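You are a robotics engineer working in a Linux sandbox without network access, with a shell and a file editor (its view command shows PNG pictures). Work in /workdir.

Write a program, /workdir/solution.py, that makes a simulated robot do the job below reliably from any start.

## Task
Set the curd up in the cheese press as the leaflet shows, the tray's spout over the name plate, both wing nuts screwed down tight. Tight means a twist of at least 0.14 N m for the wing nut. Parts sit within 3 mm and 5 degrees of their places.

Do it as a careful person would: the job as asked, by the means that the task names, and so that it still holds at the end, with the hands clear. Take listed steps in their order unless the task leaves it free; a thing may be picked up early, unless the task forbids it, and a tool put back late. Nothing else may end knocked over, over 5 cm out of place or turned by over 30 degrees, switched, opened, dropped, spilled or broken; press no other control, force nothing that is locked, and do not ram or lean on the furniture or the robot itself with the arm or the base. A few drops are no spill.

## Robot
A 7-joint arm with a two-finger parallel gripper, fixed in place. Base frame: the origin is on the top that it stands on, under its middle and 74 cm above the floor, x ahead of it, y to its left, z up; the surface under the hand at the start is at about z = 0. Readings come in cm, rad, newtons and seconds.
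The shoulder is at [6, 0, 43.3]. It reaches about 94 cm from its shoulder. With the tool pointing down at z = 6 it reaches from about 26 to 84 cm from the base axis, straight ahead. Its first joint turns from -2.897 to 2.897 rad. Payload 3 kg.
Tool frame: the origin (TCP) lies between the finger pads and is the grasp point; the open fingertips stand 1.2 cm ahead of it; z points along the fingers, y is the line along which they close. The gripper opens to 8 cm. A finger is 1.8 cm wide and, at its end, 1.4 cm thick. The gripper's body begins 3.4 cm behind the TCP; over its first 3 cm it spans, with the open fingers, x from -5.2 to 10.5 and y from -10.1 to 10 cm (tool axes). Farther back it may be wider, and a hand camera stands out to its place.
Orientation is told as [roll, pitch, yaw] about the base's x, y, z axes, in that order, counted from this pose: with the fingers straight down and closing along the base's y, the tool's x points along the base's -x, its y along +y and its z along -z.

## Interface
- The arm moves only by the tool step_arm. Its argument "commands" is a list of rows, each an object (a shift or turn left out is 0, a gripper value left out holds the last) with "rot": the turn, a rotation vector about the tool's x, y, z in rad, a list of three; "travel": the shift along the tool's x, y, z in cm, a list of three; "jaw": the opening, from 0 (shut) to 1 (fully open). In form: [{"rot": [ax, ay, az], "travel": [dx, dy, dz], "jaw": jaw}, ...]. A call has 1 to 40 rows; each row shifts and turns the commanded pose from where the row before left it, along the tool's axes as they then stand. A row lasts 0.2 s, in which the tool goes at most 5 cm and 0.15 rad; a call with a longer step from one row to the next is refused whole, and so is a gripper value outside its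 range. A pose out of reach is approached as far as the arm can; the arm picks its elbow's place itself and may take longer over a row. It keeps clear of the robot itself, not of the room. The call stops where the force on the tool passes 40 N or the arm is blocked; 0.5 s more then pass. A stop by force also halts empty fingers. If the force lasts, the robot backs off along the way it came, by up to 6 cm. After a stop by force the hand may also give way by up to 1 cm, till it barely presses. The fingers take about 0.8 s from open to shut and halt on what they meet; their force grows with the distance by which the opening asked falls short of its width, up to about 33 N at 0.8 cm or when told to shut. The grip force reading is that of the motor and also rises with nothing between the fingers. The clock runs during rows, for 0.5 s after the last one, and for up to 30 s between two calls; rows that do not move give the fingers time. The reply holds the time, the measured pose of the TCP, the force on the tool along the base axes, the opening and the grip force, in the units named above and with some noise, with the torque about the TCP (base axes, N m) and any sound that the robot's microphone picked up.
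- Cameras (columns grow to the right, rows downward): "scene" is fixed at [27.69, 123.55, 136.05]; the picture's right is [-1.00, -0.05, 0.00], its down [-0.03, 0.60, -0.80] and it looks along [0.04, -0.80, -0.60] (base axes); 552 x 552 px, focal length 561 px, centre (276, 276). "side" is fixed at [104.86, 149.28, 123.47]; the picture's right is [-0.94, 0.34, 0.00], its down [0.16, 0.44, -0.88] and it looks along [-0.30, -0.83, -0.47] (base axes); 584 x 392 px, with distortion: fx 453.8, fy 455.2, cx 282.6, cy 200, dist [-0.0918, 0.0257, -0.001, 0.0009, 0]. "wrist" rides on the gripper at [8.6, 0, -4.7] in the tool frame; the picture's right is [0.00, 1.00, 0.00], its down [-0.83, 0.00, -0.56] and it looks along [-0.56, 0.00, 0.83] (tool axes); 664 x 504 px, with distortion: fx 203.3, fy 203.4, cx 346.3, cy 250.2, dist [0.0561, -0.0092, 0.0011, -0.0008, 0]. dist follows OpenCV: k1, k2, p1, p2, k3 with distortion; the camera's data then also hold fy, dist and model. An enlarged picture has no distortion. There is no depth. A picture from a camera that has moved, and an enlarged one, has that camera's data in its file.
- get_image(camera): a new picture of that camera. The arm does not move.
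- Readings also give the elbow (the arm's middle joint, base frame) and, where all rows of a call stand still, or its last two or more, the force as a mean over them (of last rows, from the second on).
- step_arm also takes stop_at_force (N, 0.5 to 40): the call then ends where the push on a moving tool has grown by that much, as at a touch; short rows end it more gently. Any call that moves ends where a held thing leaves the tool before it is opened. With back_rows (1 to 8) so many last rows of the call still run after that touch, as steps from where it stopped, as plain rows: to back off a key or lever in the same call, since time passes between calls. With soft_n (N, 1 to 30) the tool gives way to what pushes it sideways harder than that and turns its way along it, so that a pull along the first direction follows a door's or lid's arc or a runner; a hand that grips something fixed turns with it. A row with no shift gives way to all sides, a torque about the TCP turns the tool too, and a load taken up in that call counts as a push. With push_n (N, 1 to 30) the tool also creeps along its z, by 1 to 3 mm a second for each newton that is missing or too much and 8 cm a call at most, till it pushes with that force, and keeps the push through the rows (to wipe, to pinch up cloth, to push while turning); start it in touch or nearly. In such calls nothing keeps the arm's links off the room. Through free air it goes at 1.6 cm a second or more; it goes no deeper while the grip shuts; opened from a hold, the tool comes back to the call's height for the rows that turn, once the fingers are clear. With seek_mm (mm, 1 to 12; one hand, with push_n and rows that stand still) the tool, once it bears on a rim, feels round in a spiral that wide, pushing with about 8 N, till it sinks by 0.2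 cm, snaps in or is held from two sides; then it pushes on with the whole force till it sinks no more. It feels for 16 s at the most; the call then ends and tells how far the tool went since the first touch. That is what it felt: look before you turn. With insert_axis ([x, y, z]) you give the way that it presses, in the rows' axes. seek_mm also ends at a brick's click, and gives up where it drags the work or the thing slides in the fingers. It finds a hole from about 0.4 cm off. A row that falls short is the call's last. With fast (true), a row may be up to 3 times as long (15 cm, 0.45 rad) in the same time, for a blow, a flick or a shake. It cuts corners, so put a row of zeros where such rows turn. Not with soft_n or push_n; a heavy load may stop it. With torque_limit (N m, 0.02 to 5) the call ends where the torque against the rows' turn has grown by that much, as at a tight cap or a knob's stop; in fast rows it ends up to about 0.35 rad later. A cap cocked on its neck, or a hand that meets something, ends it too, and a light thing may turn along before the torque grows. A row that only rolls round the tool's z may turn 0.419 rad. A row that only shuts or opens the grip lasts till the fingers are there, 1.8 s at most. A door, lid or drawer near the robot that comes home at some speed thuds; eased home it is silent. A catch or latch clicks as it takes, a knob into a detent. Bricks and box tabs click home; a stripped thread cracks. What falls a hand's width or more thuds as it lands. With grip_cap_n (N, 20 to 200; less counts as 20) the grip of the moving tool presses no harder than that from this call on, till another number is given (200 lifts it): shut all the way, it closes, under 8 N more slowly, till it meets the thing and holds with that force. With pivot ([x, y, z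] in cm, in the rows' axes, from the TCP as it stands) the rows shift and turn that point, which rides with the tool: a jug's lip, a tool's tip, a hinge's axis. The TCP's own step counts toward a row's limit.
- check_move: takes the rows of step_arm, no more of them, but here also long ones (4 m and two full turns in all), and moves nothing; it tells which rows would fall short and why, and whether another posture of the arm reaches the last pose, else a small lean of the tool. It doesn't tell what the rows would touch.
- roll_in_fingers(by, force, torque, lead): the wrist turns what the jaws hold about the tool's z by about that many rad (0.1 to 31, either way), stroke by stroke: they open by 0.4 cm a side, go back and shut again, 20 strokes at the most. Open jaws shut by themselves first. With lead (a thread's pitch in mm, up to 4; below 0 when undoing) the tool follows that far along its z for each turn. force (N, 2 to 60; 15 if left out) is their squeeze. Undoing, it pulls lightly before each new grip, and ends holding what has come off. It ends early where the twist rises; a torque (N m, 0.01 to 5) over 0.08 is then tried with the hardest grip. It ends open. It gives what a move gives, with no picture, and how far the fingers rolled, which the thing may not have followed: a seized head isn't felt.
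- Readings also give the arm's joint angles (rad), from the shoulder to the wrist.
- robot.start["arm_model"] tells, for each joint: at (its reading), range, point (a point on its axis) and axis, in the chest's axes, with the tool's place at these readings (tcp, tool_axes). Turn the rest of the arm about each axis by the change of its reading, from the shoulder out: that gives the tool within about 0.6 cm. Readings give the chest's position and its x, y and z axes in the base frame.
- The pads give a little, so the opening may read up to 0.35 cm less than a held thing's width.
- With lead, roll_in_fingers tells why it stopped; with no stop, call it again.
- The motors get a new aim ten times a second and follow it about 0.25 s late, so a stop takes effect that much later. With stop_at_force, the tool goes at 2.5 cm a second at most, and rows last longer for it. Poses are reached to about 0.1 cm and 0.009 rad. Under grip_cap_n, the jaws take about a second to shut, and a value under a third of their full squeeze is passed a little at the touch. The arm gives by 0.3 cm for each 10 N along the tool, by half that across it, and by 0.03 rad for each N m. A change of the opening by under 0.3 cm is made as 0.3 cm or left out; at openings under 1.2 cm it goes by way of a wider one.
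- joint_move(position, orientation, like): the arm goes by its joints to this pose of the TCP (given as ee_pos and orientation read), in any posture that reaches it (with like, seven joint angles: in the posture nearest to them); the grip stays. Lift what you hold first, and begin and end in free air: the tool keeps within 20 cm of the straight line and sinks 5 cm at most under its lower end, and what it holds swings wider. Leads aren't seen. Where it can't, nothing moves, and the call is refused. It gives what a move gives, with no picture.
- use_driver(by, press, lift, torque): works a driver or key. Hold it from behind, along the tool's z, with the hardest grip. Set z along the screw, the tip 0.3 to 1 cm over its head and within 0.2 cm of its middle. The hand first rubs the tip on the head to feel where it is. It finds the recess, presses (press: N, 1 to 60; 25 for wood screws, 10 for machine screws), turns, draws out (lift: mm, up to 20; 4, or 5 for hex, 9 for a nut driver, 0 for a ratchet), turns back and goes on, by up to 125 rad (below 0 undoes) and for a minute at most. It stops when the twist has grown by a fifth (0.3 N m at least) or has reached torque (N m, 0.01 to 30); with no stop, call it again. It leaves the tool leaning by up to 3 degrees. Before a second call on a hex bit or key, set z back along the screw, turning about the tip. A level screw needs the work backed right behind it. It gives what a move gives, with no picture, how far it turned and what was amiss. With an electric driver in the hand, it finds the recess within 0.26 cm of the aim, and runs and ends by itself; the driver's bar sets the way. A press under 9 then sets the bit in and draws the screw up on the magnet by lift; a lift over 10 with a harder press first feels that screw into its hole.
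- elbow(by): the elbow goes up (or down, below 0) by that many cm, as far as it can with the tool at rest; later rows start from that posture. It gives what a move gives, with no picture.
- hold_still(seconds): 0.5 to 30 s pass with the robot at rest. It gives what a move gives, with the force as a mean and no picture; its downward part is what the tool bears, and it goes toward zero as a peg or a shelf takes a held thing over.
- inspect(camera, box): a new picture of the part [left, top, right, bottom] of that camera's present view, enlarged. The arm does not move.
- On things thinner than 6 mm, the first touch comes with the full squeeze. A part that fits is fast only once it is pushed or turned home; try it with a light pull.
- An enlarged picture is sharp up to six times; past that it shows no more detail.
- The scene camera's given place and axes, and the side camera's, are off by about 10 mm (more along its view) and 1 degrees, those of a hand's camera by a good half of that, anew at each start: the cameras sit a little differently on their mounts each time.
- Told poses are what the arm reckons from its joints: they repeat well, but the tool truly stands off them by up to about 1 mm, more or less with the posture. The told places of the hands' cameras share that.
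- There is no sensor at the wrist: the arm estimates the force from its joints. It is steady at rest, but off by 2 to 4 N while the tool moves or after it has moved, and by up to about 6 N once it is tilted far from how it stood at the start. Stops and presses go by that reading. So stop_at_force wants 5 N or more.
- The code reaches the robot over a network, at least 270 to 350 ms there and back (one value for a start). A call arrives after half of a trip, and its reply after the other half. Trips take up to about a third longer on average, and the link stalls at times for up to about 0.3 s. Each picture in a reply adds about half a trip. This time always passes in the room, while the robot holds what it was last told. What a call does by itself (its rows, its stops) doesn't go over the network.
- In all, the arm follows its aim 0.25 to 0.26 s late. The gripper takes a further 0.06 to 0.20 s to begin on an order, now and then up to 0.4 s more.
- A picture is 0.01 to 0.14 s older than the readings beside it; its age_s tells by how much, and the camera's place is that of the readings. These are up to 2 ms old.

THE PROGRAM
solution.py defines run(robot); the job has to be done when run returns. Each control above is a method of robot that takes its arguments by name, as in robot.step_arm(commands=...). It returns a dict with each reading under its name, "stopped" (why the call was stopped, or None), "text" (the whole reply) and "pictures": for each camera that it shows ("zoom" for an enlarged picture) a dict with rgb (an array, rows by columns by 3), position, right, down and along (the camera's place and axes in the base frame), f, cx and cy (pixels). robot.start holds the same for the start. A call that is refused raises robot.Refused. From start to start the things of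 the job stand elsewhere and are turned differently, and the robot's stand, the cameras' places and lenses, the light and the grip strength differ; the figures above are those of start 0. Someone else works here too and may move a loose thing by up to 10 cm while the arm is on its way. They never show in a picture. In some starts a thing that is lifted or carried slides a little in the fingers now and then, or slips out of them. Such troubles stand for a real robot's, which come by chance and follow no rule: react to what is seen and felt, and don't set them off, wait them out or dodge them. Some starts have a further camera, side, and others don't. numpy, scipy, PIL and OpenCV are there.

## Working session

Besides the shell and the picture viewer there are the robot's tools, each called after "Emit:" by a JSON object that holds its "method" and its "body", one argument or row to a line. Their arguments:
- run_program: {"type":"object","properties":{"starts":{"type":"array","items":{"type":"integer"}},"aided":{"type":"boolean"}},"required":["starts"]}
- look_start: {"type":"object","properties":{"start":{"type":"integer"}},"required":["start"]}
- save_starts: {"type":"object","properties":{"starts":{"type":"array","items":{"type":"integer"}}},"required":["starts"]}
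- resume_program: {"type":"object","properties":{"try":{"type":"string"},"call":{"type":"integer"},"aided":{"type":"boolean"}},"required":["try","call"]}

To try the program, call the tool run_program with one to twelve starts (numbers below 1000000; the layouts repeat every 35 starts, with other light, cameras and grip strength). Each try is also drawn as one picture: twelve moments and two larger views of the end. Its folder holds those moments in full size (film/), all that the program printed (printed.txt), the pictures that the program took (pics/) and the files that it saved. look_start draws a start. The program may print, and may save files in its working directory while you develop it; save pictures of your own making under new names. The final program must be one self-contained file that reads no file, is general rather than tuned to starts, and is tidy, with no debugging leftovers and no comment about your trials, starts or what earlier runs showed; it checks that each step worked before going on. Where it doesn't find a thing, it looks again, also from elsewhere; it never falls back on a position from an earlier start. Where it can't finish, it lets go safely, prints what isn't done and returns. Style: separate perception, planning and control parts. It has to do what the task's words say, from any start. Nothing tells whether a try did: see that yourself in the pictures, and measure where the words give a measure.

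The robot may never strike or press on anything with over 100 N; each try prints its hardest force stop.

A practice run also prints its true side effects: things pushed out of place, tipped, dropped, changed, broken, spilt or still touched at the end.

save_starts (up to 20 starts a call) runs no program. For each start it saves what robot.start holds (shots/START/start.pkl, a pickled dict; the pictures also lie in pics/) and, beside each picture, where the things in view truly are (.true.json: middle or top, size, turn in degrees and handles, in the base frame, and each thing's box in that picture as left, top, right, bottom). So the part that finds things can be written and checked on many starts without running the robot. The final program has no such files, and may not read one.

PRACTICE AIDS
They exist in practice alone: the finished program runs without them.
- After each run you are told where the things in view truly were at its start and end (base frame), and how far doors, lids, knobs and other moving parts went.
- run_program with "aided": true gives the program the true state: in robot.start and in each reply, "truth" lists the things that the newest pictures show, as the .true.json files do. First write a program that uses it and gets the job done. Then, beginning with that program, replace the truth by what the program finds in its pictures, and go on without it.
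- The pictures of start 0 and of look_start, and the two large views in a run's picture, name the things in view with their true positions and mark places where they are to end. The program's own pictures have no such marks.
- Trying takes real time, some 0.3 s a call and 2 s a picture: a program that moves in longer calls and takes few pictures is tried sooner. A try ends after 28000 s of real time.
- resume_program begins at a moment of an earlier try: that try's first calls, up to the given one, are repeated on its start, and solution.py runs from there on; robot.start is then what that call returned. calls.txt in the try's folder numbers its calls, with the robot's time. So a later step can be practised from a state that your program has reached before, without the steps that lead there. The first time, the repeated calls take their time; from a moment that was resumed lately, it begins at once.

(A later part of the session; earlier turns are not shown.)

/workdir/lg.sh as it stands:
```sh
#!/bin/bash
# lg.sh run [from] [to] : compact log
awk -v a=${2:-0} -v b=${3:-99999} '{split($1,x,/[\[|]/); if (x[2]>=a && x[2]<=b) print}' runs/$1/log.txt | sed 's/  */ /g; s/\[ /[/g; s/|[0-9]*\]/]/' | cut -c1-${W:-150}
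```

```bash
cd /workdir && cat src/g_control.py src/h_job.py
```

```text
# ======================================================================================
# Control: moving the arm and taking pictures
# ======================================================================================

CREEP, GENTLE = 0.14, 0.45
MAX_ROWS = 40


class Setback(Exception):
    """Something went otherwise than planned, and the step has to be begun anew."""


class GiveUp(Exception):
    """The job cannot be finished."""


class Arm:
    def __init__(self, robot):
        self.robot = robot
        self.lens = robot.start["pictures"]["wrist"]
        self.mount = CAMERA_IN_TOOL
        self._read(robot.start)

    def _read(self, reply):
        lean = Rotation.from_euler("xyz", reply["orientation"]).as_matrix()
        self.tool = Pose(reply["ee_pos"], lean @ FINGERS_DOWN)
        self.width, self.joints = reply["width"], np.array(reply["joint angles"])
        self.force, self.torque = np.array(reply["contact_force"]), np.array(reply["ft_torque"])
        self.grip_force = reply["gripper_force"]
        return reply.get("stopped")

    def rows(self, poses, step=4.5):
        rows, here = [], self.tool
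        for pose in poses:
            for there in straight(here, pose, step, 0.14):
                rows.append({"rot": rotvec(here.R.T @ there.R).tolist(),
                             "travel": here.local(there.p).tolist()})
                here = there
        return rows

    def send(self, rows, **options):
        """Runs the rows; tells why the arm stopped, if it did."""
        for batch in np.array_split(rows, -(-len(rows) // MAX_ROWS)):
            stopped = self._read(self.robot.step_arm(commands=list(batch), **options))
            if stopped:
                return stopped
        return None

    def follow(self, poses, step=4.5, **options):
        return self.send(self.rows(poses, step), **options)

    def miss(self, pose):
        """How far the tool is off a pose, with a turn counted by what it does 8 cm away."""
        twist = pose.twist_from(self.tool)
        return max(np.linalg.norm(twist[:3]), 8 * np.linalg.norm(twist[3:]))

    def settle(self, pose, within=0.045):
        for _ in range(4):
            if self.miss(pose) < within:
                break
            if self.follow([pose], 2.0):
                raise Setback("the hand met something")

    def feel(self, pose, step, force):
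        """Moves straight to a pose; tells whether a touch ended the move."""
        return self.follow([pose], step, stop_at_force=force)

    def roll(self, by, pace, jaws=None, **options):
        """Rolls about the tool's z by so many rad a row, first setting the jaws if told to."""
        count = int(np.ceil(abs(by) / pace))
        first = [] if jaws is None else [{"jaw": jaws / FULL_OPENING}]
        return self.send(first + [{"rot": [0, 0, by / max(count, 1)]}] * count + [{}], **options)

    def reaches(self, poses):
        reply = self.robot.check_move(commands=self.rows(poses, 12.0)[:MAX_ROWS])
        return "fall short" not in reply["text"]

    def joint_move(self, pose, like):
        lean = Rotation.from_matrix(pose.R @ FINGERS_DOWN).as_euler("xyz")
        try:
            self._read(self.robot.joint_move(position=pose.p.tolist(), orientation=lean.tolist(),
                                             like=like.tolist()))
        except self.robot.Refused as refusal:
            raise Setback("the arm could not change its posture") from refusal

    def set_jaws(self, *widths):
        """Takes the jaws through some widths, and on to the last if a stop halts them."""
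        rows = [{"jaw": float(np.clip(width / FULL_OPENING, 0, 1))} for width in widths] + [{}]
        if self.send(rows):
            self.send(rows[-2:])

    def seek_down(self):
        """Pressing lightly downward, feels round in a small spiral till the hand sinks."""
        self.send([{}, {}], push_n=5, seek_mm=3, insert_axis=(-self.tool.R[2]).tolist())

    def view(self, points=None, most=6.0):
        """A picture of the hand's camera, enlarged to the points if there are any."""
        if points is None:
            picture = self.robot.get_image(camera="wrist")["pictures"]["wrist"]
        else:
            whole = View(self.lens, np.zeros(3), self.width)
            whole.eye = self.tool @ self.mount
            pixels = whole.project(points).clip(0, whole.size)
            low, high = pixels.min(0), pixels.max(0)
            size = whole.size / np.clip(min(whole.size / np.maximum(high - low, 1)), 1, most)
            corner = np.clip((low + high - size) / 2, 0, whole.size - size)
            frame = [float(v) for v in (*corner, *(corner + size))]
            picture = self.robot.inspect(camera="wrist", box=frame)["pictures"]["zoom"]
        return View(picture, self.tool.p, self.width, self.mount)


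def around(place, radius):
    return place + radius * np.vstack([np.eye(3), -np.eye(3)])


def padded(body, margin):
    """The body's corners, moved out from its middle by a margin."""
    return body.corners + margin * unit(body.corners - body.middle)


class Rover:
    """Takes the hand about the scene, clear of what is known to stand there, and looks."""

    def __init__(self, robot):
        self.arm, self.kinematics = Arm(robot), Kinematics(robot.start)
        self.scene = self.planner = self.held = None
        self.grey = np.zeros(3)

    def travel(self, target):
        if target is None:
            raise Setback("no free pose was found for the hand")
        arm = self.arm
        for attempt in range(3):
            if arm.follow(self.planner.route(arm.tool, target, arm.width, self.held)):
                raise Setback("the hand was stopped on its way")
            if arm.miss(target) < 0.5:
                return
            if attempt == 1:
                self.renew_posture(target)
        self.planner.unreached.append(target)
        raise Setback("the arm fell short of a pose")

    def renew_posture(self, target):
        """High over everything, brings the joints to a posture that suits the target."""
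        polar = self.kinematics.polar(target)
        high = self.kinematics.from_polar(np.r_[polar[0], 46, 44, polar[3], 0, 0])
        self.arm.follow([self.kinematics.within_span(
            self.arm.tool.shifted(Z * max(0, 44 - self.arm.tool.p[2])), *WRIST_SPAN)])
        if self.arm.tool.p[2] > 35:
            self.arm.joint_move(high, self.kinematics.solve([high])[0][0])

    def look(self, points=None, most=6.0):
        view = self.arm.view(points, most)
        if self.scene:
            screens = self.scene.screens + self.scene.loose
            if self.held:
                screens.append(self.held.placed(view.tool @ self.held.pose))
            view.balance(self.scene.board, screens, self.grey)
            self.grey = view.grey
        return view

    def look_from(self, points, distance, frame=None, **wishes):
        """Goes to a viewpoint for the points and takes a picture of them, or of a frame."""
        self.travel(self.planner.viewpoint(points, distance, self.arm.tool, **wishes))
        return self.look(points if frame is None else frame)

    def overview(self, azimuth):
        radial = turn(Z * azimuth)[:, 0]
        pose = Pose(np.r_[self.kinematics.shoulder[:2], 48] + 43 * radial,
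                    tool_axes(azimuth, 15 * DEG))
        if self.scene:
            self.travel(pose)
        else:
            self.arm.follow(arched(self.kinematics, self.arm.tool, pose, 40))
        return self.look()

    def calibrate(self):
        self.arm.set_jaws(FULL_OPENING)
        views = [self.look(self.arm.tool([(0.3, side * 4.9, 0.1)]), 5.5) for side in SIDES]
        score, mount = camera_mount(views)
        if score > 0.6:
            self.arm.mount = mount
        return score > 0.6

    def find_press(self):
        """Looks round for the press, and sets the scene up by it."""
        ahead, calibrated = self.kinematics.polar(self.arm.tool)[0], False
        for aside in (0, 35, -35, 70, -70, 15):
            overview = self.overview(np.clip(ahead + aside * DEG, -2.2, 2.2))
            calibrated = calibrated or self.calibrate()
            score, press = best(press_near(overview, place) for place in press_candidates(overview))
            if press:
                score, press = press_near(self.look(padded(press, 5)), press.pose.p)
            if score > SURE and calibrated:
                break
        else:
            raise GiveUp("the press was not found")
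        if press.pose.local(np.zeros(3))[1] > 0:
            press = press.turned(turn(Z * np.pi))
        overview.eye = overview.tool @ self.arm.mount
        self.set_scene(press, overview)
        self.check_name_plate(overview)
        return overview

    def set_scene(self, press, overview):
        self.scene = Scene(press)
        self.planner = Planner(self.kinematics, self.scene)
        overview.balance(self.scene.board, self.scene.screens, self.grey)
        self.grey = overview.grey
        self.scene.note_surroundings(overview, [])

    def check_name_plate(self, overview):
        """Makes sure of the side on which the name plate is, and turns the scene if need be."""
        press, yellow = self.scene.press, np.zeros(2)
        for side, slant in itertools.product(SIDES, (0.5,)):
            sight = unit(press.pose.R @ (0, -side * np.tan(slant), -1))
            view = self.look_from(press.pose([(x, 0, z) for x in (-12, 12) for z in (2, 18)]), 30,
                                  padded(press, 3), slant=slant, towards=sight)
            score, press = refit(press, [view], (0.6, 0.25), slack(1, 0.05, 0.1, 3))
            yellow = np.maximum(yellow, name_plate_sides(press, view))
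            if abs(yellow[0] - yellow[1]) > 0.08:
                break
        if yellow[1] > yellow[0]:
            self.set_scene(press.turned(turn(Z * np.pi)), overview)
        else:
            self.scene.press = press

    def measure_press(self):
        """Fixes the press's pose from two sides; seeks it afresh if it has been moved."""
        scene, views, sights = self.scene, [], []
        points = scene.press.pose([(x, y, 5) for x in (-8, 8) for y in (-6, 6)])
        for _ in range(2):
            views.append(self.look_from(points, 27, padded(scene.press, 2.5), slant=0.35,
                                        earlier=sights))
            sights.append(unit(points.mean(0) - views[-1].eye.p))
        leeway = slack(1, 0.05, 0.1, 3)
        score, press = refit(scene.press, views, (0.8, 0.4, 0.15), leeway, scene.stack, 0.4)
        if score < 0.35:
            view = self.look_from(points, 40, padded(scene.press, 12))
            score, press = best(press_near(view, place) for place in press_candidates(view))
            if score < 0.3:
                raise Setback("the press is not where it was")
            if press.pose.R[:, 0] @ scene.press.pose.R[:, 0] < 0:
                press = press.turned(turn(Z * np.pi))
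        scene.press = press
        scene.update()

    def survey(self, overview=None, spread=1.0, slant=0.0):
        """Pictures the board and the table round it tile by tile, and notes what lies there."""
        scene, views = self.scene, []
        for x, y in ((-26, -14), (-26, 10), (0, 10), (26, 10), (26, -14), (0, -14)):
            centre = np.array([x * spread, y * spread, 1])
            inner, frame = (scene.board.pose([centre + (a * wide, b * 0.88 * wide, 0)
                                              for a in SIDES for b in SIDES])
                            for wide in (8, 17 * spread))
            try:
                views.append(self.look_from(inner, 38, frame, slant=slant))
            except Setback as setback:
                print("A tile was left out:", setback)
        if overview:
            scene.note_surroundings(overview, views)
        scene.note_loose_parts(views)

    def examine(self, rough):
        """A close look from two sides at a part noted earlier: (the part, the views)."""
        scene, kind = self.scene, rough.kind
        screens = scene.screens + scene.others(rough)
        part, views, sights = rough, [], []
        for _ in range(3):
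            views.append(self.look_from(
                around(part.middle + 0.3 * Z, min(0.5 * kind.shape.reach, 0.6 * kind.shape.middle[2])),
                15 + 1.3 * kind.shape.reach, padded(part, 2.0), slant=0.45, earlier=sights))
            sights.append(unit(part.middle - views[-1].eye.p))
            score, found = locate(kind, part.middle, views[-2:], scene.ground, screens, len(views) > 1)
            if score < 0.5 * SURE:
                break
            part = found
            if len(views) > 1 and all(likeness(part, [view], screens, give=0.15) > 0.9 * SURE
                                      for view in views[-2:]):
                scene.loose = scene.others(rough) + [part]
                return part, views[-2:]
        scene.false_leads.append(rough)
        scene.loose = scene.others(rough)
        raise Setback(f"the {kind.name} is not where it was noted")


# ======================================================================================
# Control: handling the parts
# ======================================================================================

HOVER_GAP = 2.2
SOFT_GRIP = (3.2, 8.0)
NUDGES = [(0, 0), (0, 0), (0.17, 0), (-0.17, 0), (0, 0.17), (0, -0.17), (0.33, 0), (-0.33, 0)]


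class Handler(Rover):
    def hover_over(self, part, tool, opening):
        """The pose from which the fingers go straight to a grip, with their tips over the part."""
        out = self.planner.way_out(tool)
        depth = (part.corners @ out).max() - (tool(finger_points(opening)) @ out).min()
        return self.kinematics.within_span(tool.shifted(out * max(depth + 2, 4)), 0, FULL_STRETCH)

    def pick_up(self, kind, pick, views):
        """Takes a part as planned; tells False if a last look showed it lying otherwise."""
        arm, scene, grip = self.arm, self.scene, pick.grip
        part = Part(kind, pick.part)
        others = scene.others(part)
        hover = self.hover_over(part, pick.tool, grip.opening)
        arm.set_jaws(grip.opening)
        self.travel(hover)
        if not arm.reaches([pick.tool]):
            self.planner.unreached.append(pick.tool)
            return False
        view, screens = self.look(padded(part, 1.5)), scene.screens + others
        seen = sharpened(part, [view, *views], scene.ground, screens, 0.25)[1]
        seen = fit(seen, [view], narrowing(0.2), slack(0.2, 0.01, 0.1, 1), screens)
        if likeness(seen, [view], screens, 0.4) < 0.6 * SURE:
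            raise Setback(f"the {part.kind.name} has gone from under the hand")
        shift = (seen.pose @ grip.tool).twist_from(pick.tool)
        if abs(shift[2]) > 0.25 or np.linalg.norm(shift[:2]) > 0.5 or angle(seen.pose.axis,
                                                                            part.pose.axis) > 0.14:
            scene.loose = others + [seen]
            views.append(view)
            return False
        shift *= (1, 1, 0, 0, 0, 1)
        tool, hover = pick.tool.nudged(shift), hover.nudged(shift)
        arm.settle(hover, 0.1)
        out = unit(hover.p - tool.p)
        touched = arm.feel(tool.shifted(0.6 * out), GENTLE, 7) or arm.feel(tool, CREEP, 6)
        if touched and (arm.tool.p - tool.p) @ out > 0.3:
            arm.follow([hover], 1.0)
            self.planner.unreached.append(pick.tool)
            raise Setback(f"the fingers met something on their way to the {part.kind.name}")
        if not self.close_on(kind, grip.width):
            arm.set_jaws(grip.opening)
            arm.follow([hover], 1.0)
            raise Setback(f"the fingers did not close on the {kind.name} as they should")
        scene.loose, self.held = others, part.placed(grip.tool.inv())
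        if arm.feel(tool.shifted(out), GENTLE, 15) or arm.follow([hover], 1.2):
            self.let_go(grip)
            raise Setback(f"the {kind.name} was not lifted")
        self.look_in_hand()
        return True

    def close_on(self, kind, width):
        """Shuts the fingers, by stages on a soft part; tells whether they hold what they should."""
        arm, asked = self.arm, width - 0.7
        if kind.soft:
            arm.set_jaws(width, width - 0.35, asked)
            for _ in range(3):
                if not SOFT_GRIP[0] < arm.grip_force < SOFT_GRIP[1]:
                    asked += 0.3 if arm.grip_force > SOFT_GRIP[0] else -0.3
                    arm.set_jaws(asked)
        else:
            arm.set_jaws(0.0)
        self.grip_width = arm.width
        return arm.grip_force > 2 if kind.soft else -0.45 < arm.width - width < 0.35

    def still_holds(self):
        arm = self.arm
        if self.held and (arm.width < max(0.08, 0.6 * self.grip_width) or arm.grip_force < 1.1):
            self.held = None
        return self.held is not None

    def look_in_hand(self, beside=np.zeros((0, 3))):
        """Notes how the held part sits between the pads now, and gives the view."""
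        if not self.still_holds():
            raise Setback("the part has slipped from the fingers")
        expected = self.held.placed(self.arm.tool @ self.held.pose)
        view = self.look(np.vstack([padded(expected, 1.0), beside]))
        score, part = in_hand(expected.placed(view.tool @ self.held.pose), view)
        if score > 0.3:
            self.held = part.placed(view.tool.inv() @ part.pose)
        return view

    @property
    def grip(self):
        squash = 0.7 if self.held.kind.soft else 0.0
        return Grip(self.held.pose.inv(), self.arm.width + squash, 0.0, True)

    def let_go(self, grip):
        """Opens the fingers and draws them away; gives the part as it was when let go."""
        arm = self.arm
        part = self.held.placed(arm.tool @ self.held.pose)
        arm.set_jaws(grip.release)
        self.held = None
        arm.follow([self.hover_over(part, arm.tool, grip.release)], 1.2)
        return part

    def put_aside(self, upright):
        """Sets the held part down on a free spot of the board."""
        arm, grip = self.arm, self.grip
        part = self.held.placed(arm.tool @ self.held.pose)
        plan = self.planner.putting_aside(part, self.scene.loose)
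        put = plan(grip) if upright else Choice()
        put = put if put.tool else plan(grip, part.pose.R)
        self.travel(put.tool and put.tool.shifted(3 * Z))
        self.look_in_hand()
        lowest = (put.tool @ self.held.pose)(part.shape.corners)[:, 2].min()
        tool = put.tool.shifted(Z * max(BOARD_TOP + 0.06 - lowest, -0.1))
        arm.feel(tool.shifted(0.7 * Z), GENTLE, 6) or arm.feel(tool, CREEP, 6)
        part = self.let_go(grip)
        self.scene.loose.append(part)
        return part

    def guide_for(self, step):
        """The body by which a step's part is lined up, and how far a fit may move it."""
        scene = self.scene
        top = scene.press.pose @ Pose([step.side * POST_X, 0, POST_TOP])
        if step.side or step.kind is CROSSBAR_KIND:
            return Body(POST_TIP if step.side else POST_PAIR, top), slack(0.2, 0.015, 0.1, 1)
        below = {FOLLOWER_KIND: MOULD_KIND, BLOCK_KIND: FOLLOWER_KIND}.get(step.kind)
        if below:
            return next(p for p in scene.stack if p.kind is below), slack(0.2, 0.03, 0.3, 1)
        return scene.press, slack(0.1, 0.02, 0.05, 0.4)

    def sight_seat(self, step):
        """With the part in hand over its seat, measures both; gives the seat's pose."""
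        guide, leeway = self.guide_for(step)
        seat = seat_of(step, self.scene.press)
        view = self.look_in_hand(padded(guide, 0.7) if guide.shape is not POST_TIP
                                 else around(guide.pose.p - 0.7 * Z, 1.3))
        screens = [self.held.placed(view.tool @ self.held.pose)] + [
            body for body in self.scene.stack if body.shape is not guide.shape]
        score, seen = refit(guide, [view], (0.5, 0.25, 0.12), leeway, screens, 0.15)
        if score < 0.2:
            raise Setback("the seat is not seen where it was")
        if guide.shape is PRESS:
            self.scene.press = seen
        return Pose(np.r_[seen.pose.p[:2], seat.p[2]],
                    seen.pose.R if guide.shape in (PRESS, POST_PAIR) else seat.R)

    def squared_to(self, seat):
        """The tool's pose that has the held part upright on a seat, turned as little as may be."""
        kind, R = self.held.kind, self.arm.tool.R @ self.held.pose.R
        if kind in (TRAY_KIND, CROSSBAR_KIND):
            R = max(seat.R @ yaws(kind.turns), key=lambda other: np.sum(other * R))
        return Pose(seat.p, swing(R[:, 2], Z) @ R) @ self.held.pose.inv()

    def insert(self, step):
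        """Brings the held part down its guide onto its seat, and lets it go."""
        arm, kind = self.arm, step.kind
        put = self.planner.insertion(step, self.grip)
        if not put.tool:
            raise Setback(f"the {kind.name} cannot be seated as it sits in the fingers")
        entry, drop = kind.entry - kind.seat, put.part.p[2] - seat_of(step, self.scene.press).p[2]
        to_lookout = Z * (entry + HOVER_GAP)
        if kind is CROSSBAR_KIND:
            to_lookout = to_lookout - 5.0 * self.scene.press.pose.R[:, 1]
        self.travel(put.tool.shifted(to_lookout - drop * Z))
        for nudge in NUDGES:
            tool = self.squared_to(self.sight_seat(step))
            if arm.miss(tool.shifted(to_lookout)) > 0.35:
                arm.settle(tool.shifted(to_lookout), 0.1)
                tool = self.squared_to(self.sight_seat(step))
            across = unit(tool.R[:, 1] * (1, 1, 0))
            aim = tool.shifted(nudge[0] * np.cross(Z, across) + nudge[1] * across)
            arm.settle(aim.shifted(Z * to_lookout[2]), 0.5)
            if self.lower(aim, entry, drop) and (kind is not NUT_KIND or self.start_thread()):
                return self.let_go(self.grip)
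            arm.follow([arm.tool.shifted(Z * (tool.p[2] + to_lookout[2] - arm.tool.p[2]))], 1.0)
            arm.settle(tool.shifted(to_lookout), 0.3)
        raise Setback(f"the {kind.name} does not go onto its seat")

    def lower(self, tool, entry, drop):
        """Lowers the hand to drop over a pose, past a guide's entry; tells if it got there."""
        arm, kind = self.arm, self.held.kind
        enough = drop + kind.proud

        def height():
            return arm.tool.p[2] - tool.p[2]

        def sink(goal, step, force):
            """A touch that comes twice at one height is real, and the way past it is felt for."""
            while height() > enough or goal < drop:
                before = height()
                if height() < goal or not arm.feel(arm.tool.shifted((goal - before) * Z), step, force):
                    break
                if height() < enough or not self.still_holds():
                    return False
                if height() > before - 0.08:
                    if height() > kind.seeks_below:
                        return False
                    arm.seek_down()
                    if height() > before - 0.25 or height() < enough:
                        return False
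            return True

        if not arm.feel(tool.shifted((entry + 0.6) * Z), GENTLE, 6):
            arm.settle(tool.shifted((entry + 0.6) * Z))
            if entry - drop < 1.3 or (sink(entry - 0.5, CREEP, 6) and sink(drop + 0.6, GENTLE, 8)):
                sink(drop - 0.08, CREEP, 6)
        if not self.still_holds():
            raise Setback("the part has slipped from the fingers")
        return height() < enough

    def start_thread(self):
        """Turns the held nut on the post's tip, and tells whether a light pull finds it fast."""
        arm, nut = self.arm, self.arm.tool(self.held.pose.p)
        arm.follow([turned_about(nut, arm.tool, -by) for by in np.linspace(0, STARTING_TURN, 15)[1:]],
                   push_n=5, torque_limit=0.7)
        fast = arm.feel(arm.tool.shifted(0.6 * Z), CREEP, 7)
        return bool(fast) and self.still_holds()

    def look_at_seat(self, step, rotation):
        """(likeness, part, views) for what shows on a step's seat, from two sides."""
        scene, kind = self.scene, step.kind
        ideal = Part(kind, Pose(seat_of(step, scene.press).p, swing(rotation[:, 2], Z) @ rotation))
        views, sights = [], []
        for _ in range(2):
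            views.append(self.look_from(
                around(ideal.middle + kind.shape.middle[2] * Z, 0.4), 12 + 1.2 * kind.shape.reach,
                padded(ideal, 1.2), slant=0.5, earlier=sights))
            sights.append(unit(ideal.middle - views[-1].eye.p))
        starts = [ideal.placed(ideal.pose.shifted(rise * Z)) for rise in (0, 0.3, 1.2)]
        if kind is NUT_KIND:
            starts = [ideal.placed(ideal.pose.shifted(rise * Z)).turned(R)
                      for rise in (0, -0.5) for R in yaws(8, np.pi)]
        _, seen = best(refit(start, views, (0.5, 0.25, 0.12), slack(0.3, 0.2, 3, 8), scene.screens, 0.2)
                       for start in starts)
        if kind is TRAY_KIND:
            seen = by_its_spout(seen, views, scene.screens)[1]
        return likeness(seen, views, scene.screens, 0.2, give=0.1), seen, views

    def check_seat(self, step, rotation, least=0.25):
        """Notes the part that shows on a seat as seated, or as loose; gives it and the views."""
        score, part, views = self.look_at_seat(step, rotation)
        if score < least:
            raise Setback(f"no {step.kind.name} is seen on its seat")
        if sits_in_place(step, part, self.scene.press):
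            self.scene.note_seated(step, part)
        else:
            self.scene.loose = self.scene.others(part) + [part]
        return part, views
```

```bash
cd /workdir && cat src/h_screw.py src/i_run.py
```

```text
# ======================================================================================
# Control: screwing the wing nuts down
# ======================================================================================

STROKE, WING_LAG = 210 * DEG, 40 * DEG
ROUND_HUB, CLEAR_OF_WINGS, OVER_NUT = 1.95, 5.2, 1.85
NEAR_WASHER = WASHER_KIND.seat + 0.5 + 0.27
FAST, SLOW, INCH = 0.41, 0.08, 0.035
# The twist is read to about 0.15 N m, so the aim lies well over the 0.14 N m that is asked.
TIGHT = 0.55
BEARING = 5.0


class Screwer(Handler):
    """Turns a nut half a turn a stroke: the pads stand loosely round its hub and push its wings."""

    def nut_on(self, step):
        return Part(NUT_KIND, self.scene.press.pose @ self.scene.seated[step])

    def stroke_pose(self, nut, left):
        """The tool on a nut, with so much of the stroke still before it."""
        kinematics = self.kinematics
        yaw = (kinematics.polar(nut.pose)[0] - (kinematics.low[6] + kinematics.high[6]) / 2
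               - STROKE / 2 + left)
        return Pose(nut.pose.p + OVER_NUT * Z, tool_axes(yaw))

    def stroke_left(self, nut):
        left = heading(self.arm.tool.R) - heading(self.stroke_pose(nut, 0).R)
        return (left + 1) % (2 * np.pi) - 1

    def measure_nut(self, step):
        """With the open fingers round a nut, looks at it from both ends of a stroke."""
        arm, nut, views = self.arm, self.nut_on(step), []
        for left in sorted((0.0, STROKE), key=lambda left: abs(left - self.stroke_left(nut))):
            arm.roll(self.stroke_left(nut) - left, FAST, CLEAR_OF_WINGS)
            views.append(self.look(padded(nut, 0.9)))
        score, seen = best(refit(nut.turned(R), views, (0.4,), slack(0.3, 0.3, 0.3, 15), (), 0.4)
                           for R in yaws(8, np.pi))
        if score < 0.4:
            raise Setback("the wing nut is not seen on its post")
        self.scene.note_seated(step, seen)

    def reach_round_nut(self, step):
        tool = self.stroke_pose(self.nut_on(step), 0.0)
        self.arm.set_jaws(CLEAR_OF_WINGS)
        self.travel(tool.shifted(3 * Z))
        if self.arm.feel(tool, GENTLE, 7):
            raise Setback("the fingers met something beside the wing nut")
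        self.measure_nut(step)

    def stroke(self, step, pace):
        """One stroke; tells whether it ended with the nut tight.

        Wings that resist force the pads apart, so the grip force tells a real twist from noise.
        """
        arm, nut = self.arm, self.nut_on(step)
        wings = heading(nut.pose.R) - heading(self.stroke_pose(nut, 0).R)
        to_turn = (wings - WING_LAG - 0.2) % np.pi + 0.2
        left = min(to_turn + WING_LAG, STROKE)
        arm.roll(self.stroke_left(nut) - left, FAST, CLEAR_OF_WINGS)
        arm.settle(self.stroke_pose(nut, left), 0.09)
        idle, jaws, tight = arm.torque[2], ROUND_HUB, False
        for _ in range(20):
            bearing = arm.grip_force > BEARING and jaws is None
            arm.roll(INCH if bearing else left, pace, jaws, torque_limit=0.3 if pace < FAST else 0.6)
            left, jaws = self.stroke_left(nut), None
            tight = arm.grip_force > 2 * BEARING and arm.torque[2] - idle > TIGHT
            if tight or left < (-0.2 if arm.grip_force > BEARING else 0.05):
                break
        arm.set_jaws(CLEAR_OF_WINGS)
        turned = max(0.0, to_turn - left)
        self.scene.seated[step] = self.scene.press.pose.inv() @ Pose(
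            nut.pose.p - Z * turned / (2 * np.pi) * THREAD_PITCH, turn(-Z * turned) @ nut.pose.R)
        return tight

    def leave_nut(self):
        self.arm.set_jaws(CLEAR_OF_WINGS)
        self.arm.follow([self.arm.tool.shifted(4 * Z)], 1.5)

    def run_down(self, step):
        """Spins a nut down till it is about to bear on its washer."""
        self.reach_round_nut(step)
        while self.scene.seated[step].p[2] > NEAR_WASHER:
            before = self.scene.seated[step].p[2]
            for _ in range(5):
                if self.scene.seated[step].p[2] > NEAR_WASHER and self.stroke(step, FAST):
                    return self.leave_nut()
            expected = self.scene.seated[step].p[2]
            self.measure_nut(step)
            if before - expected > 0.2 > 2 * (before - self.scene.seated[step].p[2]):
                raise Setback("the wing nut does not follow the thread")
        return self.leave_nut()

    def tighten(self, step):
        self.reach_round_nut(step)
        if not any(self.stroke(step, SLOW) for _ in range(12)):
            raise Setback("the wing nut does not come tight")
        self.measure_nut(step)
        self.leave_nut()


# ======================================================================================
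# Control: the job
# ======================================================================================

MOST_SETBACKS = 9


class Job(Screwer):
    def __init__(self, robot):
        super().__init__(robot)
        self.tightened = []

    def prepare(self):
        for _ in range(3):
            try:
                self.survey(self.find_press())
                return self.measure_press()
            except Setback as setback:
                print("While looking round:", setback)
        raise GiveUp("the press could not be measured")

    def fetch(self, step):
        """Takes a part for a step from where it lies to its seat, laying it anew if need be."""
        scene, moves = self.scene, 0
        seat = seat_of(step, scene.press)
        noted = sorted((part for part in scene.loose if part.kind is step.kind),
                       key=lambda part: np.linalg.norm((part.middle - seat.p)[:2]) > 3)
        if not noted:
            raise Setback("none is in sight")
        part, views = self.examine(noted[0])
        if step.kind is not NUT_KIND and sits_in_place(step, part, scene.press):
            return scene.note_seated(step, part)
        for _ in range(8):
            transfer = self.planner.transfer(part, step, moves)
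            if not transfer:
                raise Setback("no way to take it was found")
            if not self.pick_up(step.kind, transfer.pick, views):
                part = min((p for p in scene.loose if p.kind is step.kind),
                           key=lambda p: np.linalg.norm(p.middle - part.middle))
            elif not transfer.to_seat:
                part, views = self.examine(self.put_aside(transfer.put.part.axis[2] > 0.85))
                moves += 1
            elif step.kind is NUT_KIND:
                return scene.note_seated(step, self.insert(step))
            else:
                part, views = self.check_seat(step, self.insert(step).pose.R)
                if step in scene.seated:
                    return None
        raise Setback("it was not brought into a good grip")

    def carry_out(self, step, tight=False):
        """Works on a step till it is done, taking stock anew after each setback."""
        for setbacks in range(MOST_SETBACKS):
            try:
                if setbacks:
                    self.recover(step, setbacks)
                if step not in self.scene.seated:
                    self.fetch(step)
                if step.kind is NUT_KIND and (self.scene.seated[step].p[2] > NEAR_WASHER):
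                    self.run_down(step)
                if tight:
                    self.tighten(step)
                    self.tightened.append(step)
                return
            except Setback as setback:
                print(f"Setback with the {step.kind.name}: {setback}")
        raise GiveUp(f"the {step.kind.name} gave too many setbacks")

    def free_hand(self):
        """Puts down what the hand holds, opens it and lifts it."""
        if self.still_holds():
            self.put_aside(True)
        self.arm.set_jaws(min(max(self.arm.width + 1.0, 3.0), FULL_OPENING))
        self.arm.follow([self.kinematics.within_span(self.arm.tool.shifted(4 * Z), 0, FULL_STRETCH)])

    def recover(self, step, setbacks):
        """Frees the hand and looks for the step's part: on its seat, then all round."""
        scene, seat = self.scene, seat_of(step, self.scene.press)
        left_there = not self.still_holds() and np.linalg.norm((self.arm.tool.p - seat.p)[:2]) < 10
        self.free_hand()
        scene.seated.pop(step, None)
        scene.update()
        self.measure_press()
        if left_there or step.kind is NUT_KIND:
            score, part, _ = self.look_at_seat(step, seat.R)
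            if score > SURE and sits_in_place(step, part, scene.press):
                return scene.note_seated(step, part)
        return self.survey(spread=1.0 + 0.25 * (setbacks % 3 == 0), slant=0.4 * (setbacks % 2 == 0))

    def run(self):
        self.prepare()
        for step in LEAFLET_STEPS:
            self.carry_out(step)
        for step in reversed(NUT_STEPS):
            self.carry_out(step, tight=True)

    def left_to_do(self):
        seated = self.scene.seated if self.scene else ()
        return ([f"seat a {step.kind.name}" for step in LEAFLET_STEPS if step not in seated]
                + ["tighten a wing nut" for step in NUT_STEPS if step not in self.tightened])

    def withdraw(self):
        """Lets go safely and takes the hand well clear."""
        arm = self.arm
        try:
            self.free_hand()
        except Setback:
            if self.still_holds():
                arm.feel(arm.tool.shifted(-arm.tool.p[2] * Z), GENTLE, 6)
                self.let_go(self.grip)
        arm.follow([self.kinematics.within_span(arm.tool.shifted(Z * max(0, 34 - arm.tool.p[2])),
                                                *WRIST_SPAN)])


def run(robot):
    job = Job(robot)
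    try:
        job.run()
        print("The press is set up, and both wing nuts are tight.")
    except (GiveUp, robot.Refused) as reason:
        print(f"Stopped, as {reason}. Not done: {', '.join(job.left_to_do())}.")
    job.withdraw()
```

```bash
cd /workdir && W=170 ./lg.sh 018_start37 | head -220
```

```text
[20] SURVEY ['tra[-20. 7.]', 'cur[-32. -1.]', 'mou[-17. -6.]', 'fol[-23. -22.]', 'blo[23. 17.]', 'cro[2. -17.]', 'spr[11. 9.]', 'spr[-3. 9.]', 'was[24. 1.]', 'was[17. 1.]
[24] press [49.85 1.76 0.02] -134.76 0.73
[24] STEP tray 0 cpu 14
[28] exam tray at [-19.96 6.9 2.24] axis [-0. 0. 1.] [0.43, 0.75]
[28] plan seat=True 0.5+0.5 tilt 10>10 lean 0 grip [-4.86 3.3 2.04] w 0.3 cpu 2
[39] hand 0.84 d [0. -0.01 0.06] rot [-0.4 0.4 -0.3] w 0.28
[41] hand 0.82 d [0. 0. 0.] rot [-0.1 -0.1 0.1] w 0.28
[41] seat shift [0.06 -0.02 0. ]
[47] lower True [-0.04 0.04 -0.06] drop 0.0 F [3. -0.3 2.3]
[53] seat check tray: 0.84 off [-0.07 0.06 -0.13] tilt 0.3 ok
[53] STEP curd 0 cpu 22
[57] exam curd at [-31.8 -1.52 3.55] axis [-0. 0. 1.] [0.79, 0.83]
[57] plan seat=True 0.1+0.3 tilt 0>0 lean 0 grip [0. 0. 3.3] w 5.8 cpu 0
[65] STOP row 4: the held thing left the tool [71.27, 25.43, 4.54] [2.1, -0.3, 2.2]
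[67] close True 5.8 4.93 4.9
[70] hand 0.28 d [0.08 0. 0.74] rot [-0.4 -26.2 -0.1] w 4.91
[72] hand 0.25 d [0.05 0. 0.76] rot [-0.6 -25.4 -0.1] w 4.91
[72] seat shift [0. 0. 0.]
[78] STOP row 8: F [49.93, 1.7, 7.5] [-0.5, 0.1, 3.3]
[78] lower True [0.02 -0.04 0.08] drop 0.0 F [-0.5 0.1 3.3]
[85] seat check curd: 0.64 off [0.05 -0.01 -0.1 ] tilt 0.9 ok
[85] STEP mould 0 cpu 27
[89] exam mould at [-17.09 -5.83 4.45] axis [-0. 0. 1.] [0.78, 0.76]
[89] plan seat=True 0.1+0.2 tilt 0>0 lean 0 grip [0. 0. 5.3] w 7.4 cpu 0
[100] hand 0.77 d [-0.01 -0.01 0.09] rot [0.2 -0.2 0. ] w 7.36
[102] hand 0.80 d [0.01 0.01 -0.01] rot [-0.1 -0.1 -0. ] w 7.36
[102] seat shift [-0.04 0.05 0. ]
[108] lower True [-0.03 0.06 -0.05] drop 0.0 F [1. 1. 2.7]
[114] seat check mould: 0.71 off [-0.05 0.09 -0.05] tilt 0.2 ok
[114] STEP follower 0 cpu 31
[118] exam follower at [-23.25 -21.93 1.5 ] axis [-0. 0. 1.] [0.85, 0.92]
[118] plan seat=True 0.1+1.1 tilt 0>0 lean 0 grip [0. 0. 2.5] w 1.6 cpu 2
[128] hand 0.88 d [0.1 -0.01 -0.05] rot [-0.1 -0.5 -0. ] w 1.57
[130] hand 0.86 d [0.01 0. -0.01] rot [-0. -0.2 0. ] w 1.57
[130] seat shift [0. 0.03 0. ]
[134] lower True [0.01 0. -0.08] drop 0.0 F [0.8 -1.2 1.6]
[141] seat check follower: 0.90 off [-0.02 0.03 -0.05] tilt 0.2 ok
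[141] STEP block 0 cpu 37
[145] exam block at [22.8 17.4 1.86] axis [-0.23 0.97 0. ] [0.64, 0.78]
[145] plan seat=True 1.4+0.8 tilt 15>75 lean 0 grip [0.29 0. 1.98] w 3.8 cpu 1
[155] hand 0.74 d [0.11 -0.01 0.17] rot [-0.1 1. -0.2] w 3.72
[158] hand 0.77 d [-0.04 0. 0.03] rot [0. -1. 0.1] w 3.72
[158] seat shift [0.01 -0. 0. ]
[164] lower True [0. -0. 0.41] drop 0.5 F [2.7 0.9 1.5]
[170] seat check block: 0.80 off [-0.09 0.12 -0.03] tilt 0.3 ok
[170] STEP crossbar 0 cpu 42
[174] exam crossbar at [1.58 -17.15 1.89] axis [-0. 0. 1.] [0.66, 0.57]
[174] plan seat=True 0.7+0.2 tilt 0>0 lean 0 grip [0. 0. 1.7] w 2.4 cpu 0
[184] hand 0.59 d [0.01 0.01 0.13] rot [0.1 -0.5 -0. ] w 2.38
[186] hand 0.56 d [-0.01 -0.01 0.07] rot [-0.1 0.4 0.1] w 2.38
[186] seat shift [-0.02 0.02 0. ]
[191] lower True [-0.04 -0.05 -0.07] drop 0.0 F [1.8 -2.2 0. ]
[197] seat check crossbar: 0.72 off [0.01 0.02 -0.12] tilt 0.9 ok
[197] STEP spring -1 cpu 47
[201] exam spring at [11.3 9.28 2.57] axis [0. 0. 1.] [0.78, 0.81]
[201] plan seat=True 0.3+0.2 tilt 15>15 lean 0 grip [-0.08 0. 2.19] w 1.6 cpu 0
[212] hand 0.85 d [-0.07 0.01 0.07] rot [0.3 -5.1 -0.1] w 1.6
[214] hand 0.88 d [0.02 -0.01 -0.02] rot [0.1 -0. -0. ] w 1.6
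[214] seat shift [0.06 -0.06 0. ]
[220] STOP row 8: F [56.03, 7.73, 20.47] [1.9, 0.1, 1.4]
[221] STOP row 3: F [56.03, 7.73, 20.47] [1.6, -0.1, 1.5]
[222] STOP row 2: it sank and bears again, or is held from two sides [55.88, 7.85, 17.66] [1.9, -0.2, 2.4]
[222] SEEK [-0.15 0.12 -2.81] time: 462.1
[223] STOP row 2: F [55.87, 7.85, 17.61] [2.5, -0.4, 1.3]
[224] STOP row 2: it sank and bears again, or is held from two sides [55.78, 7.79, 15.62] [2.4, -0.5, 3.4]
[224] SEEK [-0.09 -0.06 -1.99] time: 470.8
[224] lower True [-0.18 0.06 -0.73] drop 0.0 F [2.4 -0.5 3.4]
[230] seat check spring: 0.95 off [-0.07 -0.09 -0.17] tilt 0.3 ok
[230] STEP spring 1 cpu 51
[234] exam spring at [-3.26 8.94 2.57] axis [-0. 0. 1.] [0.79, 0.7]
[234] plan seat=True 0.6+0.2 tilt 15>15 lean 0 grip [-0.08 0. 2.19] w 1.6 cpu 1
[245] hand 0.83 d [-0.12 0.02 0.05] rot [0.8 -4.9 -0.1] w 1.57
[247] hand 0.71 d [-0.04 -0.01 0.03] rot [0. -0.2 -0. ] w 1.57
[247] seat shift [-0.02 -0.02 0. ]
[253] STOP row 8: F [43.99, -4.44, 20.47] [1.3, -1.5, 2.5]
[254] STOP row 3: F [43.98, -4.43, 20.46] [0.6, -1.0, 3.3]
[255] STOP row 2: it sank and bears again, or is held from two sides [43.86, -4.24, 17.61] [3.0, -1.4, 1.8]
[255] SEEK [-0.12 0.19 -2.85] time: 530.6
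[257] lower True [-0.13 0.13 -0.05] drop 0.0 F [2.7 0.2 2.1]
[263] seat check spring: 0.95 off [0.07 -0.07 -0.21] tilt 0.5 ok
[263] STEP washer -1 cpu 56
[267] exam washer at [24.03 0.91 2.21] axis [-0. 0. 1.] [0.9, 0.93]
[267] plan seat=True 0.7+0.2 tilt 0>0 lean 0 grip [0. 0. 0.7] w 2.4 cpu 0
[278] hand 0.82 d [0.01 -0.01 0.05] rot [-0.3 0.5 0. ] w 2.32
[280] hand 0.89 d [0.02 0. 0.22] rot [-0.1 0.3 0. ] w 2.32
[280] seat shift [-0.01 -0.06 0. ]
[282] hand 0.89 d [-0.04 0. 0.02] rot [0. -0.2 -0. ] w 2.32
[282] seat shift [-0.02 -0.1 0. ]
[286] lower True [0.01 0.05 -0.09] drop 0.0 F [0.9 -0.6 2. ]
[292] seat check washer: 0.82 off [0. -0.03 -0.08] tilt 0.1 ok
[292] STEP washer 1 cpu 60
[296] exam washer at [17.07 0.91 2.24] axis [-0. 0. 1.] [0.91, 0.64]
[296] plan seat=True 0.6+0.2 tilt 0>0 lean 0 grip [0. 0. 0.7] w 2.4 cpu 0
[307] hand 0.80 d [0.03 -0.01 0.06] rot [-0.3 -0.1 -0. ] w 2.32
[309] hand 0.78 d [-0.01 0. 0.01] rot [-0. -0. -0.] w 2.32
[309] seat shift [-0.1 0.06 0. ]
[317] lower True [-0.02 -0.01 -0.1 ] drop 0.0 F [3.1 -1.8 2.1]
[323] seat check washer: 0.79 off [-0.07 0.04 -0.07] tilt 0.3 ok
[323] STEP wing nut -1 cpu 64
[327] exam wing nut at [33.23 -7.4 1.98] axis [0.13 -0.99 -0. ] [0.74, 0.83]
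[327] plan seat=False 1.9+0.1 tilt 25>25 lean 90 grip [0.96 0.84 0.92] w 3.5 cpu 1
[342] hand 0.76 d [0.15 0. -0.06] rot [-0.9 0. 1.3] w 3.32
[344] hand 0.81 d [0.08 0. 0.05] rot [-1.5 0.1 1.5] w 3.3
[352] exam wing nut at [-20.86 -11.53 2.01] axis [0.93 0.37 -0. ] [0.9, 0.91]
[352] plan seat=False 2.4+2.5 tilt 15>51 lean 24 grip [0.17 0.57 1.12] w 4.1 cpu 2
[362] hand 0.82 d [0.14 -0. 0.08] rot [2.2 -0.3 -1. ] w 3.93
[364] hand 0.84 d [0.01 0. -0.01] rot [0.2 0.2 -0. ] w 3.93
[372] exam wing nut at [-22. -12.11 2.22] axis [-0. 0. 1.] [0.82, 0.75]
[372] plan seat=True 0.7+0.2 tilt 0>0 lean 0 grip [0. 0. 1.55] w 1.6 cpu 0
[383] hand 0.78 d [0.02 -0.01 0.05] rot [0.1 -0.1 0.2] w 1.62
[385] hand 0.52 d [0.04 -0.01 -0.01] rot [-1.2 -0.5 -1.9] w 1.62
[385] seat shift [0.1 -0.12 0. ]
[388] STOP row 7: F [55.93, 7.71, 19.86] [1.7, -1.2, 2.3]
[388] lower True [0.05 -0.01 0.15] drop 0.0 F [1.7 -1.2 2.3]
[390] STOP row 2: F [55.76, 7.76, 19.82] [-1.9, -0.4, 3.0]
[390] thread True -0.04 [-1.9 -0.4 3. ] [0.14 0.25 -0.08]
[399] nut -1 z 18.13 d [0.19 0.04 -0.09] dyaw 21 sup 0.89 q [0.21 0.28 -0.05 2.39 0.04 0.46 -2.65]
[426] nut -1 z 17.88 d [0.01 0.01 0.02] dyaw -0 sup 0.82 q [0.17 0.3 -0.02 2.38 0.01 0.46 -2.64]
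[447] nut -1 z 17.63 d [-0. 0.04 -0. ] dyaw -1 sup 0.79 q [0.19 0.3 -0.03 2.38 0.02 0.46 -2.63]
[449] STEP wing nut 1 cpu 79
[454] exam wing nut at [24.96 -5.95 2.02] axis [0.23 0.97 -0. ] [0.88, 0.81]
[454] plan seat=False 2.4+0.9 tilt 40>32 lean 18 grip [-0.18 0.58 1.56] w 4.1 cpu 3
[464] hand 0.90 d [-0.02 -0. 0.1 ] rot [-0.1 0.4 -0.3] w 3.98
[466] STOP row 18: the held thing left the tool [56.46, 20.03, 23.91] [2.5, -2.2, 1.3]
[466] SOUND ['heard: thud']
[466] Setback with the wing nut: the hand was stopped on its way
[473] press [49.83 1.81 -0.01] -134.83 0.69
[477] seat check wing nut: 0.04 off [-0.01 -0.01 -0.04] tilt 1.5 ok
[489] SURVEY ['win[-10. -12.]']
[493] exam wing nut at [-9.64 -12.16 2.04] axis [-0.25 -0.97 -0. ] [0.81, 0.82]
[493] plan seat=False 2.2+0.5 tilt 45>33 lean 12 grip [0.17 0.55 1.56] w 4.1 cpu 2
[504] hand 0.95 d [-0.03 -0.01 0.14] rot [0.3 -0.1 -0.1] w 3.98
[506] hand 0.91 d [0.01 -0. -0. ] rot [0. 0.3 -0. ] w 3.98
[514] exam wing nut at [-22.02 -11.89 2.23] axis [-0. 0. 1.] [0.82, 0.74]
[514] plan seat=True 0.7+0.2 tilt 0>0 lean 0 grip [0. 0. 1.55] w 1.6 cpu 0
[524] hand 0.75 d [0.04 -0.01 -0.02] rot [0. -0.2 -0.1] w 1.62
[526] hand 0.66 d [0.01 -0.01 0.01] rot [-1.2 -0.2 2.4] w 1.62
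[526] seat shift [0.06 -0.12 0. ]
[529] STOP row 7: F [43.84, -4.27, 19.8] [1.2, -1.2, 3.6]
[529] lower True [-0.01 0.04 0.17] drop 0.0 F [1.2 -1.2 3.6]
[531] STOP row 3: F [43.84, -4.25, 19.76] [-2.9, 0.3, 3.4]
[531] thread True -0.04 [-2.9 0.3 3.4] [0.09 0.21 0.02]
[540] nut 1 z 18.13 d [0.05 0.03 -0.1 ] dyaw -3 sup 0.87 q [0.37 0.04 -0.47 2.79 0.07 0.33 -2.67]
[563] nut 1 z 17.85 d [0.04 0.02 -0.01] dyaw -7 sup 0.81 q [-0.08 0.04 -0.04 2.79 0.01 0.31 -2.62]
[582] nut 1 z 17.64 d [-0.02 -0.03 0.04] dyaw -1 sup 0.81 q [-0.17 0.06 0.06 2.78 -0. 0.31 -2.62]
[584] STEP wing nut 1 tight cpu 107
[591] nut 1 z 17.63 d [0.01 0.01 -0.01] dyaw 1 sup 0.82 q [-0.56 0.06 0.43 2.78 -0.07 0.3 -2.57]
[607] STOP row 17: the torque grew by the amount asked [43.85, -4.22, 19.23] [1.1, -0.2, 3.5]
[608] STOP row 4: the torque grew by the amount asked [43.83, -4.19, 19.23] [0.8, -1.2, 2.9]
[609] STOP row 2: the torque grew by the amount asked [43.83, -4.16, 19.23] [1.0, -1.1, 2.6]
[610] stroke 1 z 17.43 True left 135 T/w/gf -0.08/5.17/0.0 0.12/2.1/2.9 0.2/2.3/6.1 0.63/2.17/18.9
[614] nut 1 z 17.41 d [0.02 0.02 -0.02] dyaw 5 sup 0.80 q [-0.04 0.07 -0.07 2.78 0. 0.3 1.05]
[616] STEP wing nut -1 tight cpu 108
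[623] nut -1 z 17.61 d [0.02 -0.02 0. ] dyaw 0 sup 0.78 q [-0.6 0.41 0.7 2.36 -0.53 0.53 -2.25]
[639] STOP row 14: the torque grew by the amount asked [55.88, 7.77, 19.27] [2.0, -2.0, 1.8]
[640] STOP row 3: the torque grew by the amount asked [55.88, 7.76, 19.24] [3.1, -1.7, 2.4]
[641] STOP row 2: the torque grew by the amount asked [55.85, 7.79, 19.24] [1.0, -1.2, 2.3]
[642] STOP row 2: the torque grew by the amount asked [55.85, 7.78, 19.24] [1.9, -2.0, 2.1]
[643] STOP row 2: the torque grew by the amount asked [55.85, 7.78, 19.24] [1.5, -2.3, 2.1]
[644] STOP row 2: the torque grew by the amount asked [55.85, 7.79, 19.24] [1.4, -2.7, 2.2]
[645] STOP row 2: the torque grew by the amount asked [55.84, 7.79, 19.24] [1.3, -2.3, 2.6]
[646] STOP row 2: the torque grew by the amount asked [55.83, 7.79, 19.24] [0.9, -2.7, 2.0]
[647] STOP row 2: the torque grew by the amount asked [55.83, 7.8, 19.24] [0.7, -2.7, 2.5]
[648] STOP row 2: the torque grew by the amount asked [55.82, 7.81, 19.24] [1.0, -2.6, 2.3]
[649] stroke -1 z 17.41 True left 153 T/w/gf -0.01/5.19/0.1 0.15/2.11/2.4 0.14/2.3/6.9 0.53/2.25/20.2 0.56/2.23/18.8 0.53/2.2/19.1 0.53/2.17/18.4 0.5/2.13/17.1 0.54/2.07/
[653] nut -1 z 17.41 d [0.03 -0.05 0. ] dyaw 2 sup 0.80 q [0.15 0.31 0. 2.38 -0. 0.45 1.05]
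[655] The press is set up, and both wing nuts are tight.
[658] END cpu 110
```

```bash
cd /workdir && W=170 ./lg.sh 018_start36 | grep -n "STEP crossbar" | head -1; W=170 ./lg.sh 018_start36 165 | head -120
```

```text
45:[171] STEP crossbar 0 cpu 40
[165] lower True [0.01 0.01 -0.09] drop 0.0 F [0.3 -1.4 1.4]
[171] seat check block: 0.79 off [0. -0.13 -0.1 ] tilt 0.4 ok
[171] STEP crossbar 0 cpu 40
[175] exam crossbar at [-8.65 -19.05 1.7 ] axis [-0.01 -0.11 0.99] [0.63, 0.64]
[175] plan seat=True 0.9+0.2 tilt 7>0 lean 0 grip [0. 0. 1.7] w 2.4 cpu 1
[186] hand 0.60 d [-0.02 0.02 0.04] rot [-0.1 -1.1 -0.3] w 2.36
[188] hand 0.58 d [-0.03 -0.01 0.02] rot [-0.4 0.5 0.2] w 2.36
[188] seat shift [0.11 -0.1 0. ]
[194] STOP row 5: F [53.51, 12.38, 18.45] [1.0, 0.1, -1.8]
[195] STOP row 2: F [53.52, 12.46, 18.2] [4.4, 2.4, -4.5]
[196] STOP row 2: F [53.52, 12.46, 18.2] [3.2, 1.7, -2.4]
[197] SEEK [-0.07 0.05 0.02] time: 422.6
[197] lower False [-0.04 0.22 3.75] drop 0.0 F [2. -2.1 4.7]
[198] STOP row 5: the held thing left the tool [53.41, 12.49, 21.43] [0.6, -2.7, -0.8]
[199] Setback with the crossbar: the part has slipped from the fingers
[207] Setback with the crossbar: the press is not where it was
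[215] Setback with the crossbar: the press is not where it was
[223] Setback with the crossbar: the press is not where it was
[231] Setback with the crossbar: the press is not where it was
[239] press [52.59 11.71 -0. ] -134.02 0.25
[251] SURVEY ['cro[-4. -7.]', 'spr[21. -5.]', 'spr[14. 5.]', 'was[23. 1.]', 'was[16. 1.]', 'win[29. -8.]', 'win[13. -19.]']
[257] Setback with the crossbar: the crossbar is not where it was noted
[265] press [52.36 11.84 0. ] -132.69 0.28
[277] SURVEY ['cro[2. 6.]', 'spr[14. 5.]', 'spr[20. -5.]', 'was[23. 0.]', 'was[16. 1.]', 'win[28. -8.]', 'win[12. -19.]']
[284] Setback with the crossbar: the crossbar is not where it was noted
[292] press [52.96 12.47 0. ] -132.68 0.33
[296] seat check crossbar: 0.08 off [-0. -0.01 1.21] tilt 0.6 BAD
[308] SURVEY ['cro[-2. 6.]', 'spr[15. 4.]', 'spr[21. -5.]', 'was[24. 0.]', 'was[17. 1.]', 'win[30. -8.]', 'win[13. -19.]']
[314] Setback with the crossbar: the crossbar is not where it was noted
[320] press [53.06 12.64 0.01] -132.71 0.54
[324] seat check crossbar: 0.07 off [-0. 0.14 -0.05] tilt 1.7 ok
[336] SURVEY ['cro[10. 1.]', 'spr[15. 5.]', 'spr[22. -5.]', 'was[24. 0.]', 'was[17. 1.]', 'win[30. -8.]', 'win[14. -19.]']
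[338] Setback with the crossbar: the crossbar is not where it was noted
[338] Stopped, as the crossbar gave too many setbacks. Not done: seat a crossbar, seat a spring, seat a spring, seat a washer, seat a washer, seat a wing nut, seat a wing
[341] END cpu 107
```

```bash
cd /workdir && ls runs/018_start36 | head -100 | tr '\n' ' '; ls runs/018_start36/film; sed -n 186,200p runs/018_start36/calls.txt | cut -c1-260; tail -40 runs/018_start36/printed.txt | cut -c1-300
```

```text
calls.txt check_109.pkl check_140.pkl check_171.pkl check_296.pkl check_324.pkl check_48.pkl check_78.pkl exam_113.pkl exam_144.pkl exam_175.pkl exam_257.pkl exam_28.pkl exam_284.pkl exam_314.pkl exam_338.pkl exam_52.pkl exam_82.pkl film film.png hand_124.pkl hand_126.pkl hand_155.pkl hand_157.pkl hand_186.pkl hand_188.pkl hand_38.pkl hand_40.pkl hand_64.pkl hand_66.pkl hand_93.pkl hand_95.pkl log.txt ov_0028_1_exam.jpg ov_0038_2_hand.jpg ov_0040_3_hand.jpg ov_0048_4_seated.jpg ov_0052_5_exam.jpg ov_0064_6_hand.jpg ov_0066_7_hand.jpg ov_0078_8_seated.jpg ov_0082_9_exam.jpg ov_0093_0_hand.jpg ov_0095_1_hand.jpg ov_0109_2_seated.jpg ov_0113_3_exam.jpg ov_0124_4_hand.jpg ov_0126_5_hand.jpg ov_0126_6_guide.jpg ov_0140_7_seated.jpg ov_0144_8_exam.jpg ov_0155_9_hand.jpg ov_0157_0_hand.jpg ov_0157_1_guide.jpg ov_0171_2_seated.jpg ov_0175_3_exam.jpg ov_0186_4_hand.jpg ov_0188_5_hand.jpg ov_0188_6_guide.jpg ov_0257_7_notfound.jpg ov_0284_8_notfound.jpg ov_0296_9_seated.jpg ov_0314_0_notfound.jpg ov_0324_1_seated.jpg ov_0338_2_notfound.jpg pics printed.txt seat_126.pkl seat_157.pkl seat_188.pkl seat_40.pkl seat_66.pkl seat_95.pkl solution.py start.pkl state_109.pkl state_140.pkl state_171.pkl state_24.pkl state_48.pkl state_78.pkl survey_20.pkl survey_251.pkl survey_277.pkl survey_308.pkl survey_336.pkl 00_0s.png
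01_26s.png
02_67s.png
03_99s.png
04_141s.png
05_183s.png
06_226s.png
07_292s.png
08_368s.png
09_498s.png
10_627s.png
11_753s.png
186 387.2 s inspect
187 391.8 s step_arm
188 392.1 s inspect
189 394.3 s step_arm
190 395.9 s step_arm
191 397.0 s step_arm
192 398.1 s step_arm
193 400.5 s step_arm
194 402.4 s step_arm
195 403.7 s step_arm
196 405.1 s step_arm
197 422.6 s step_arm
198 424.1 s step_arm
199 425.6 s step_arm
200 427.3 s step_arm
```

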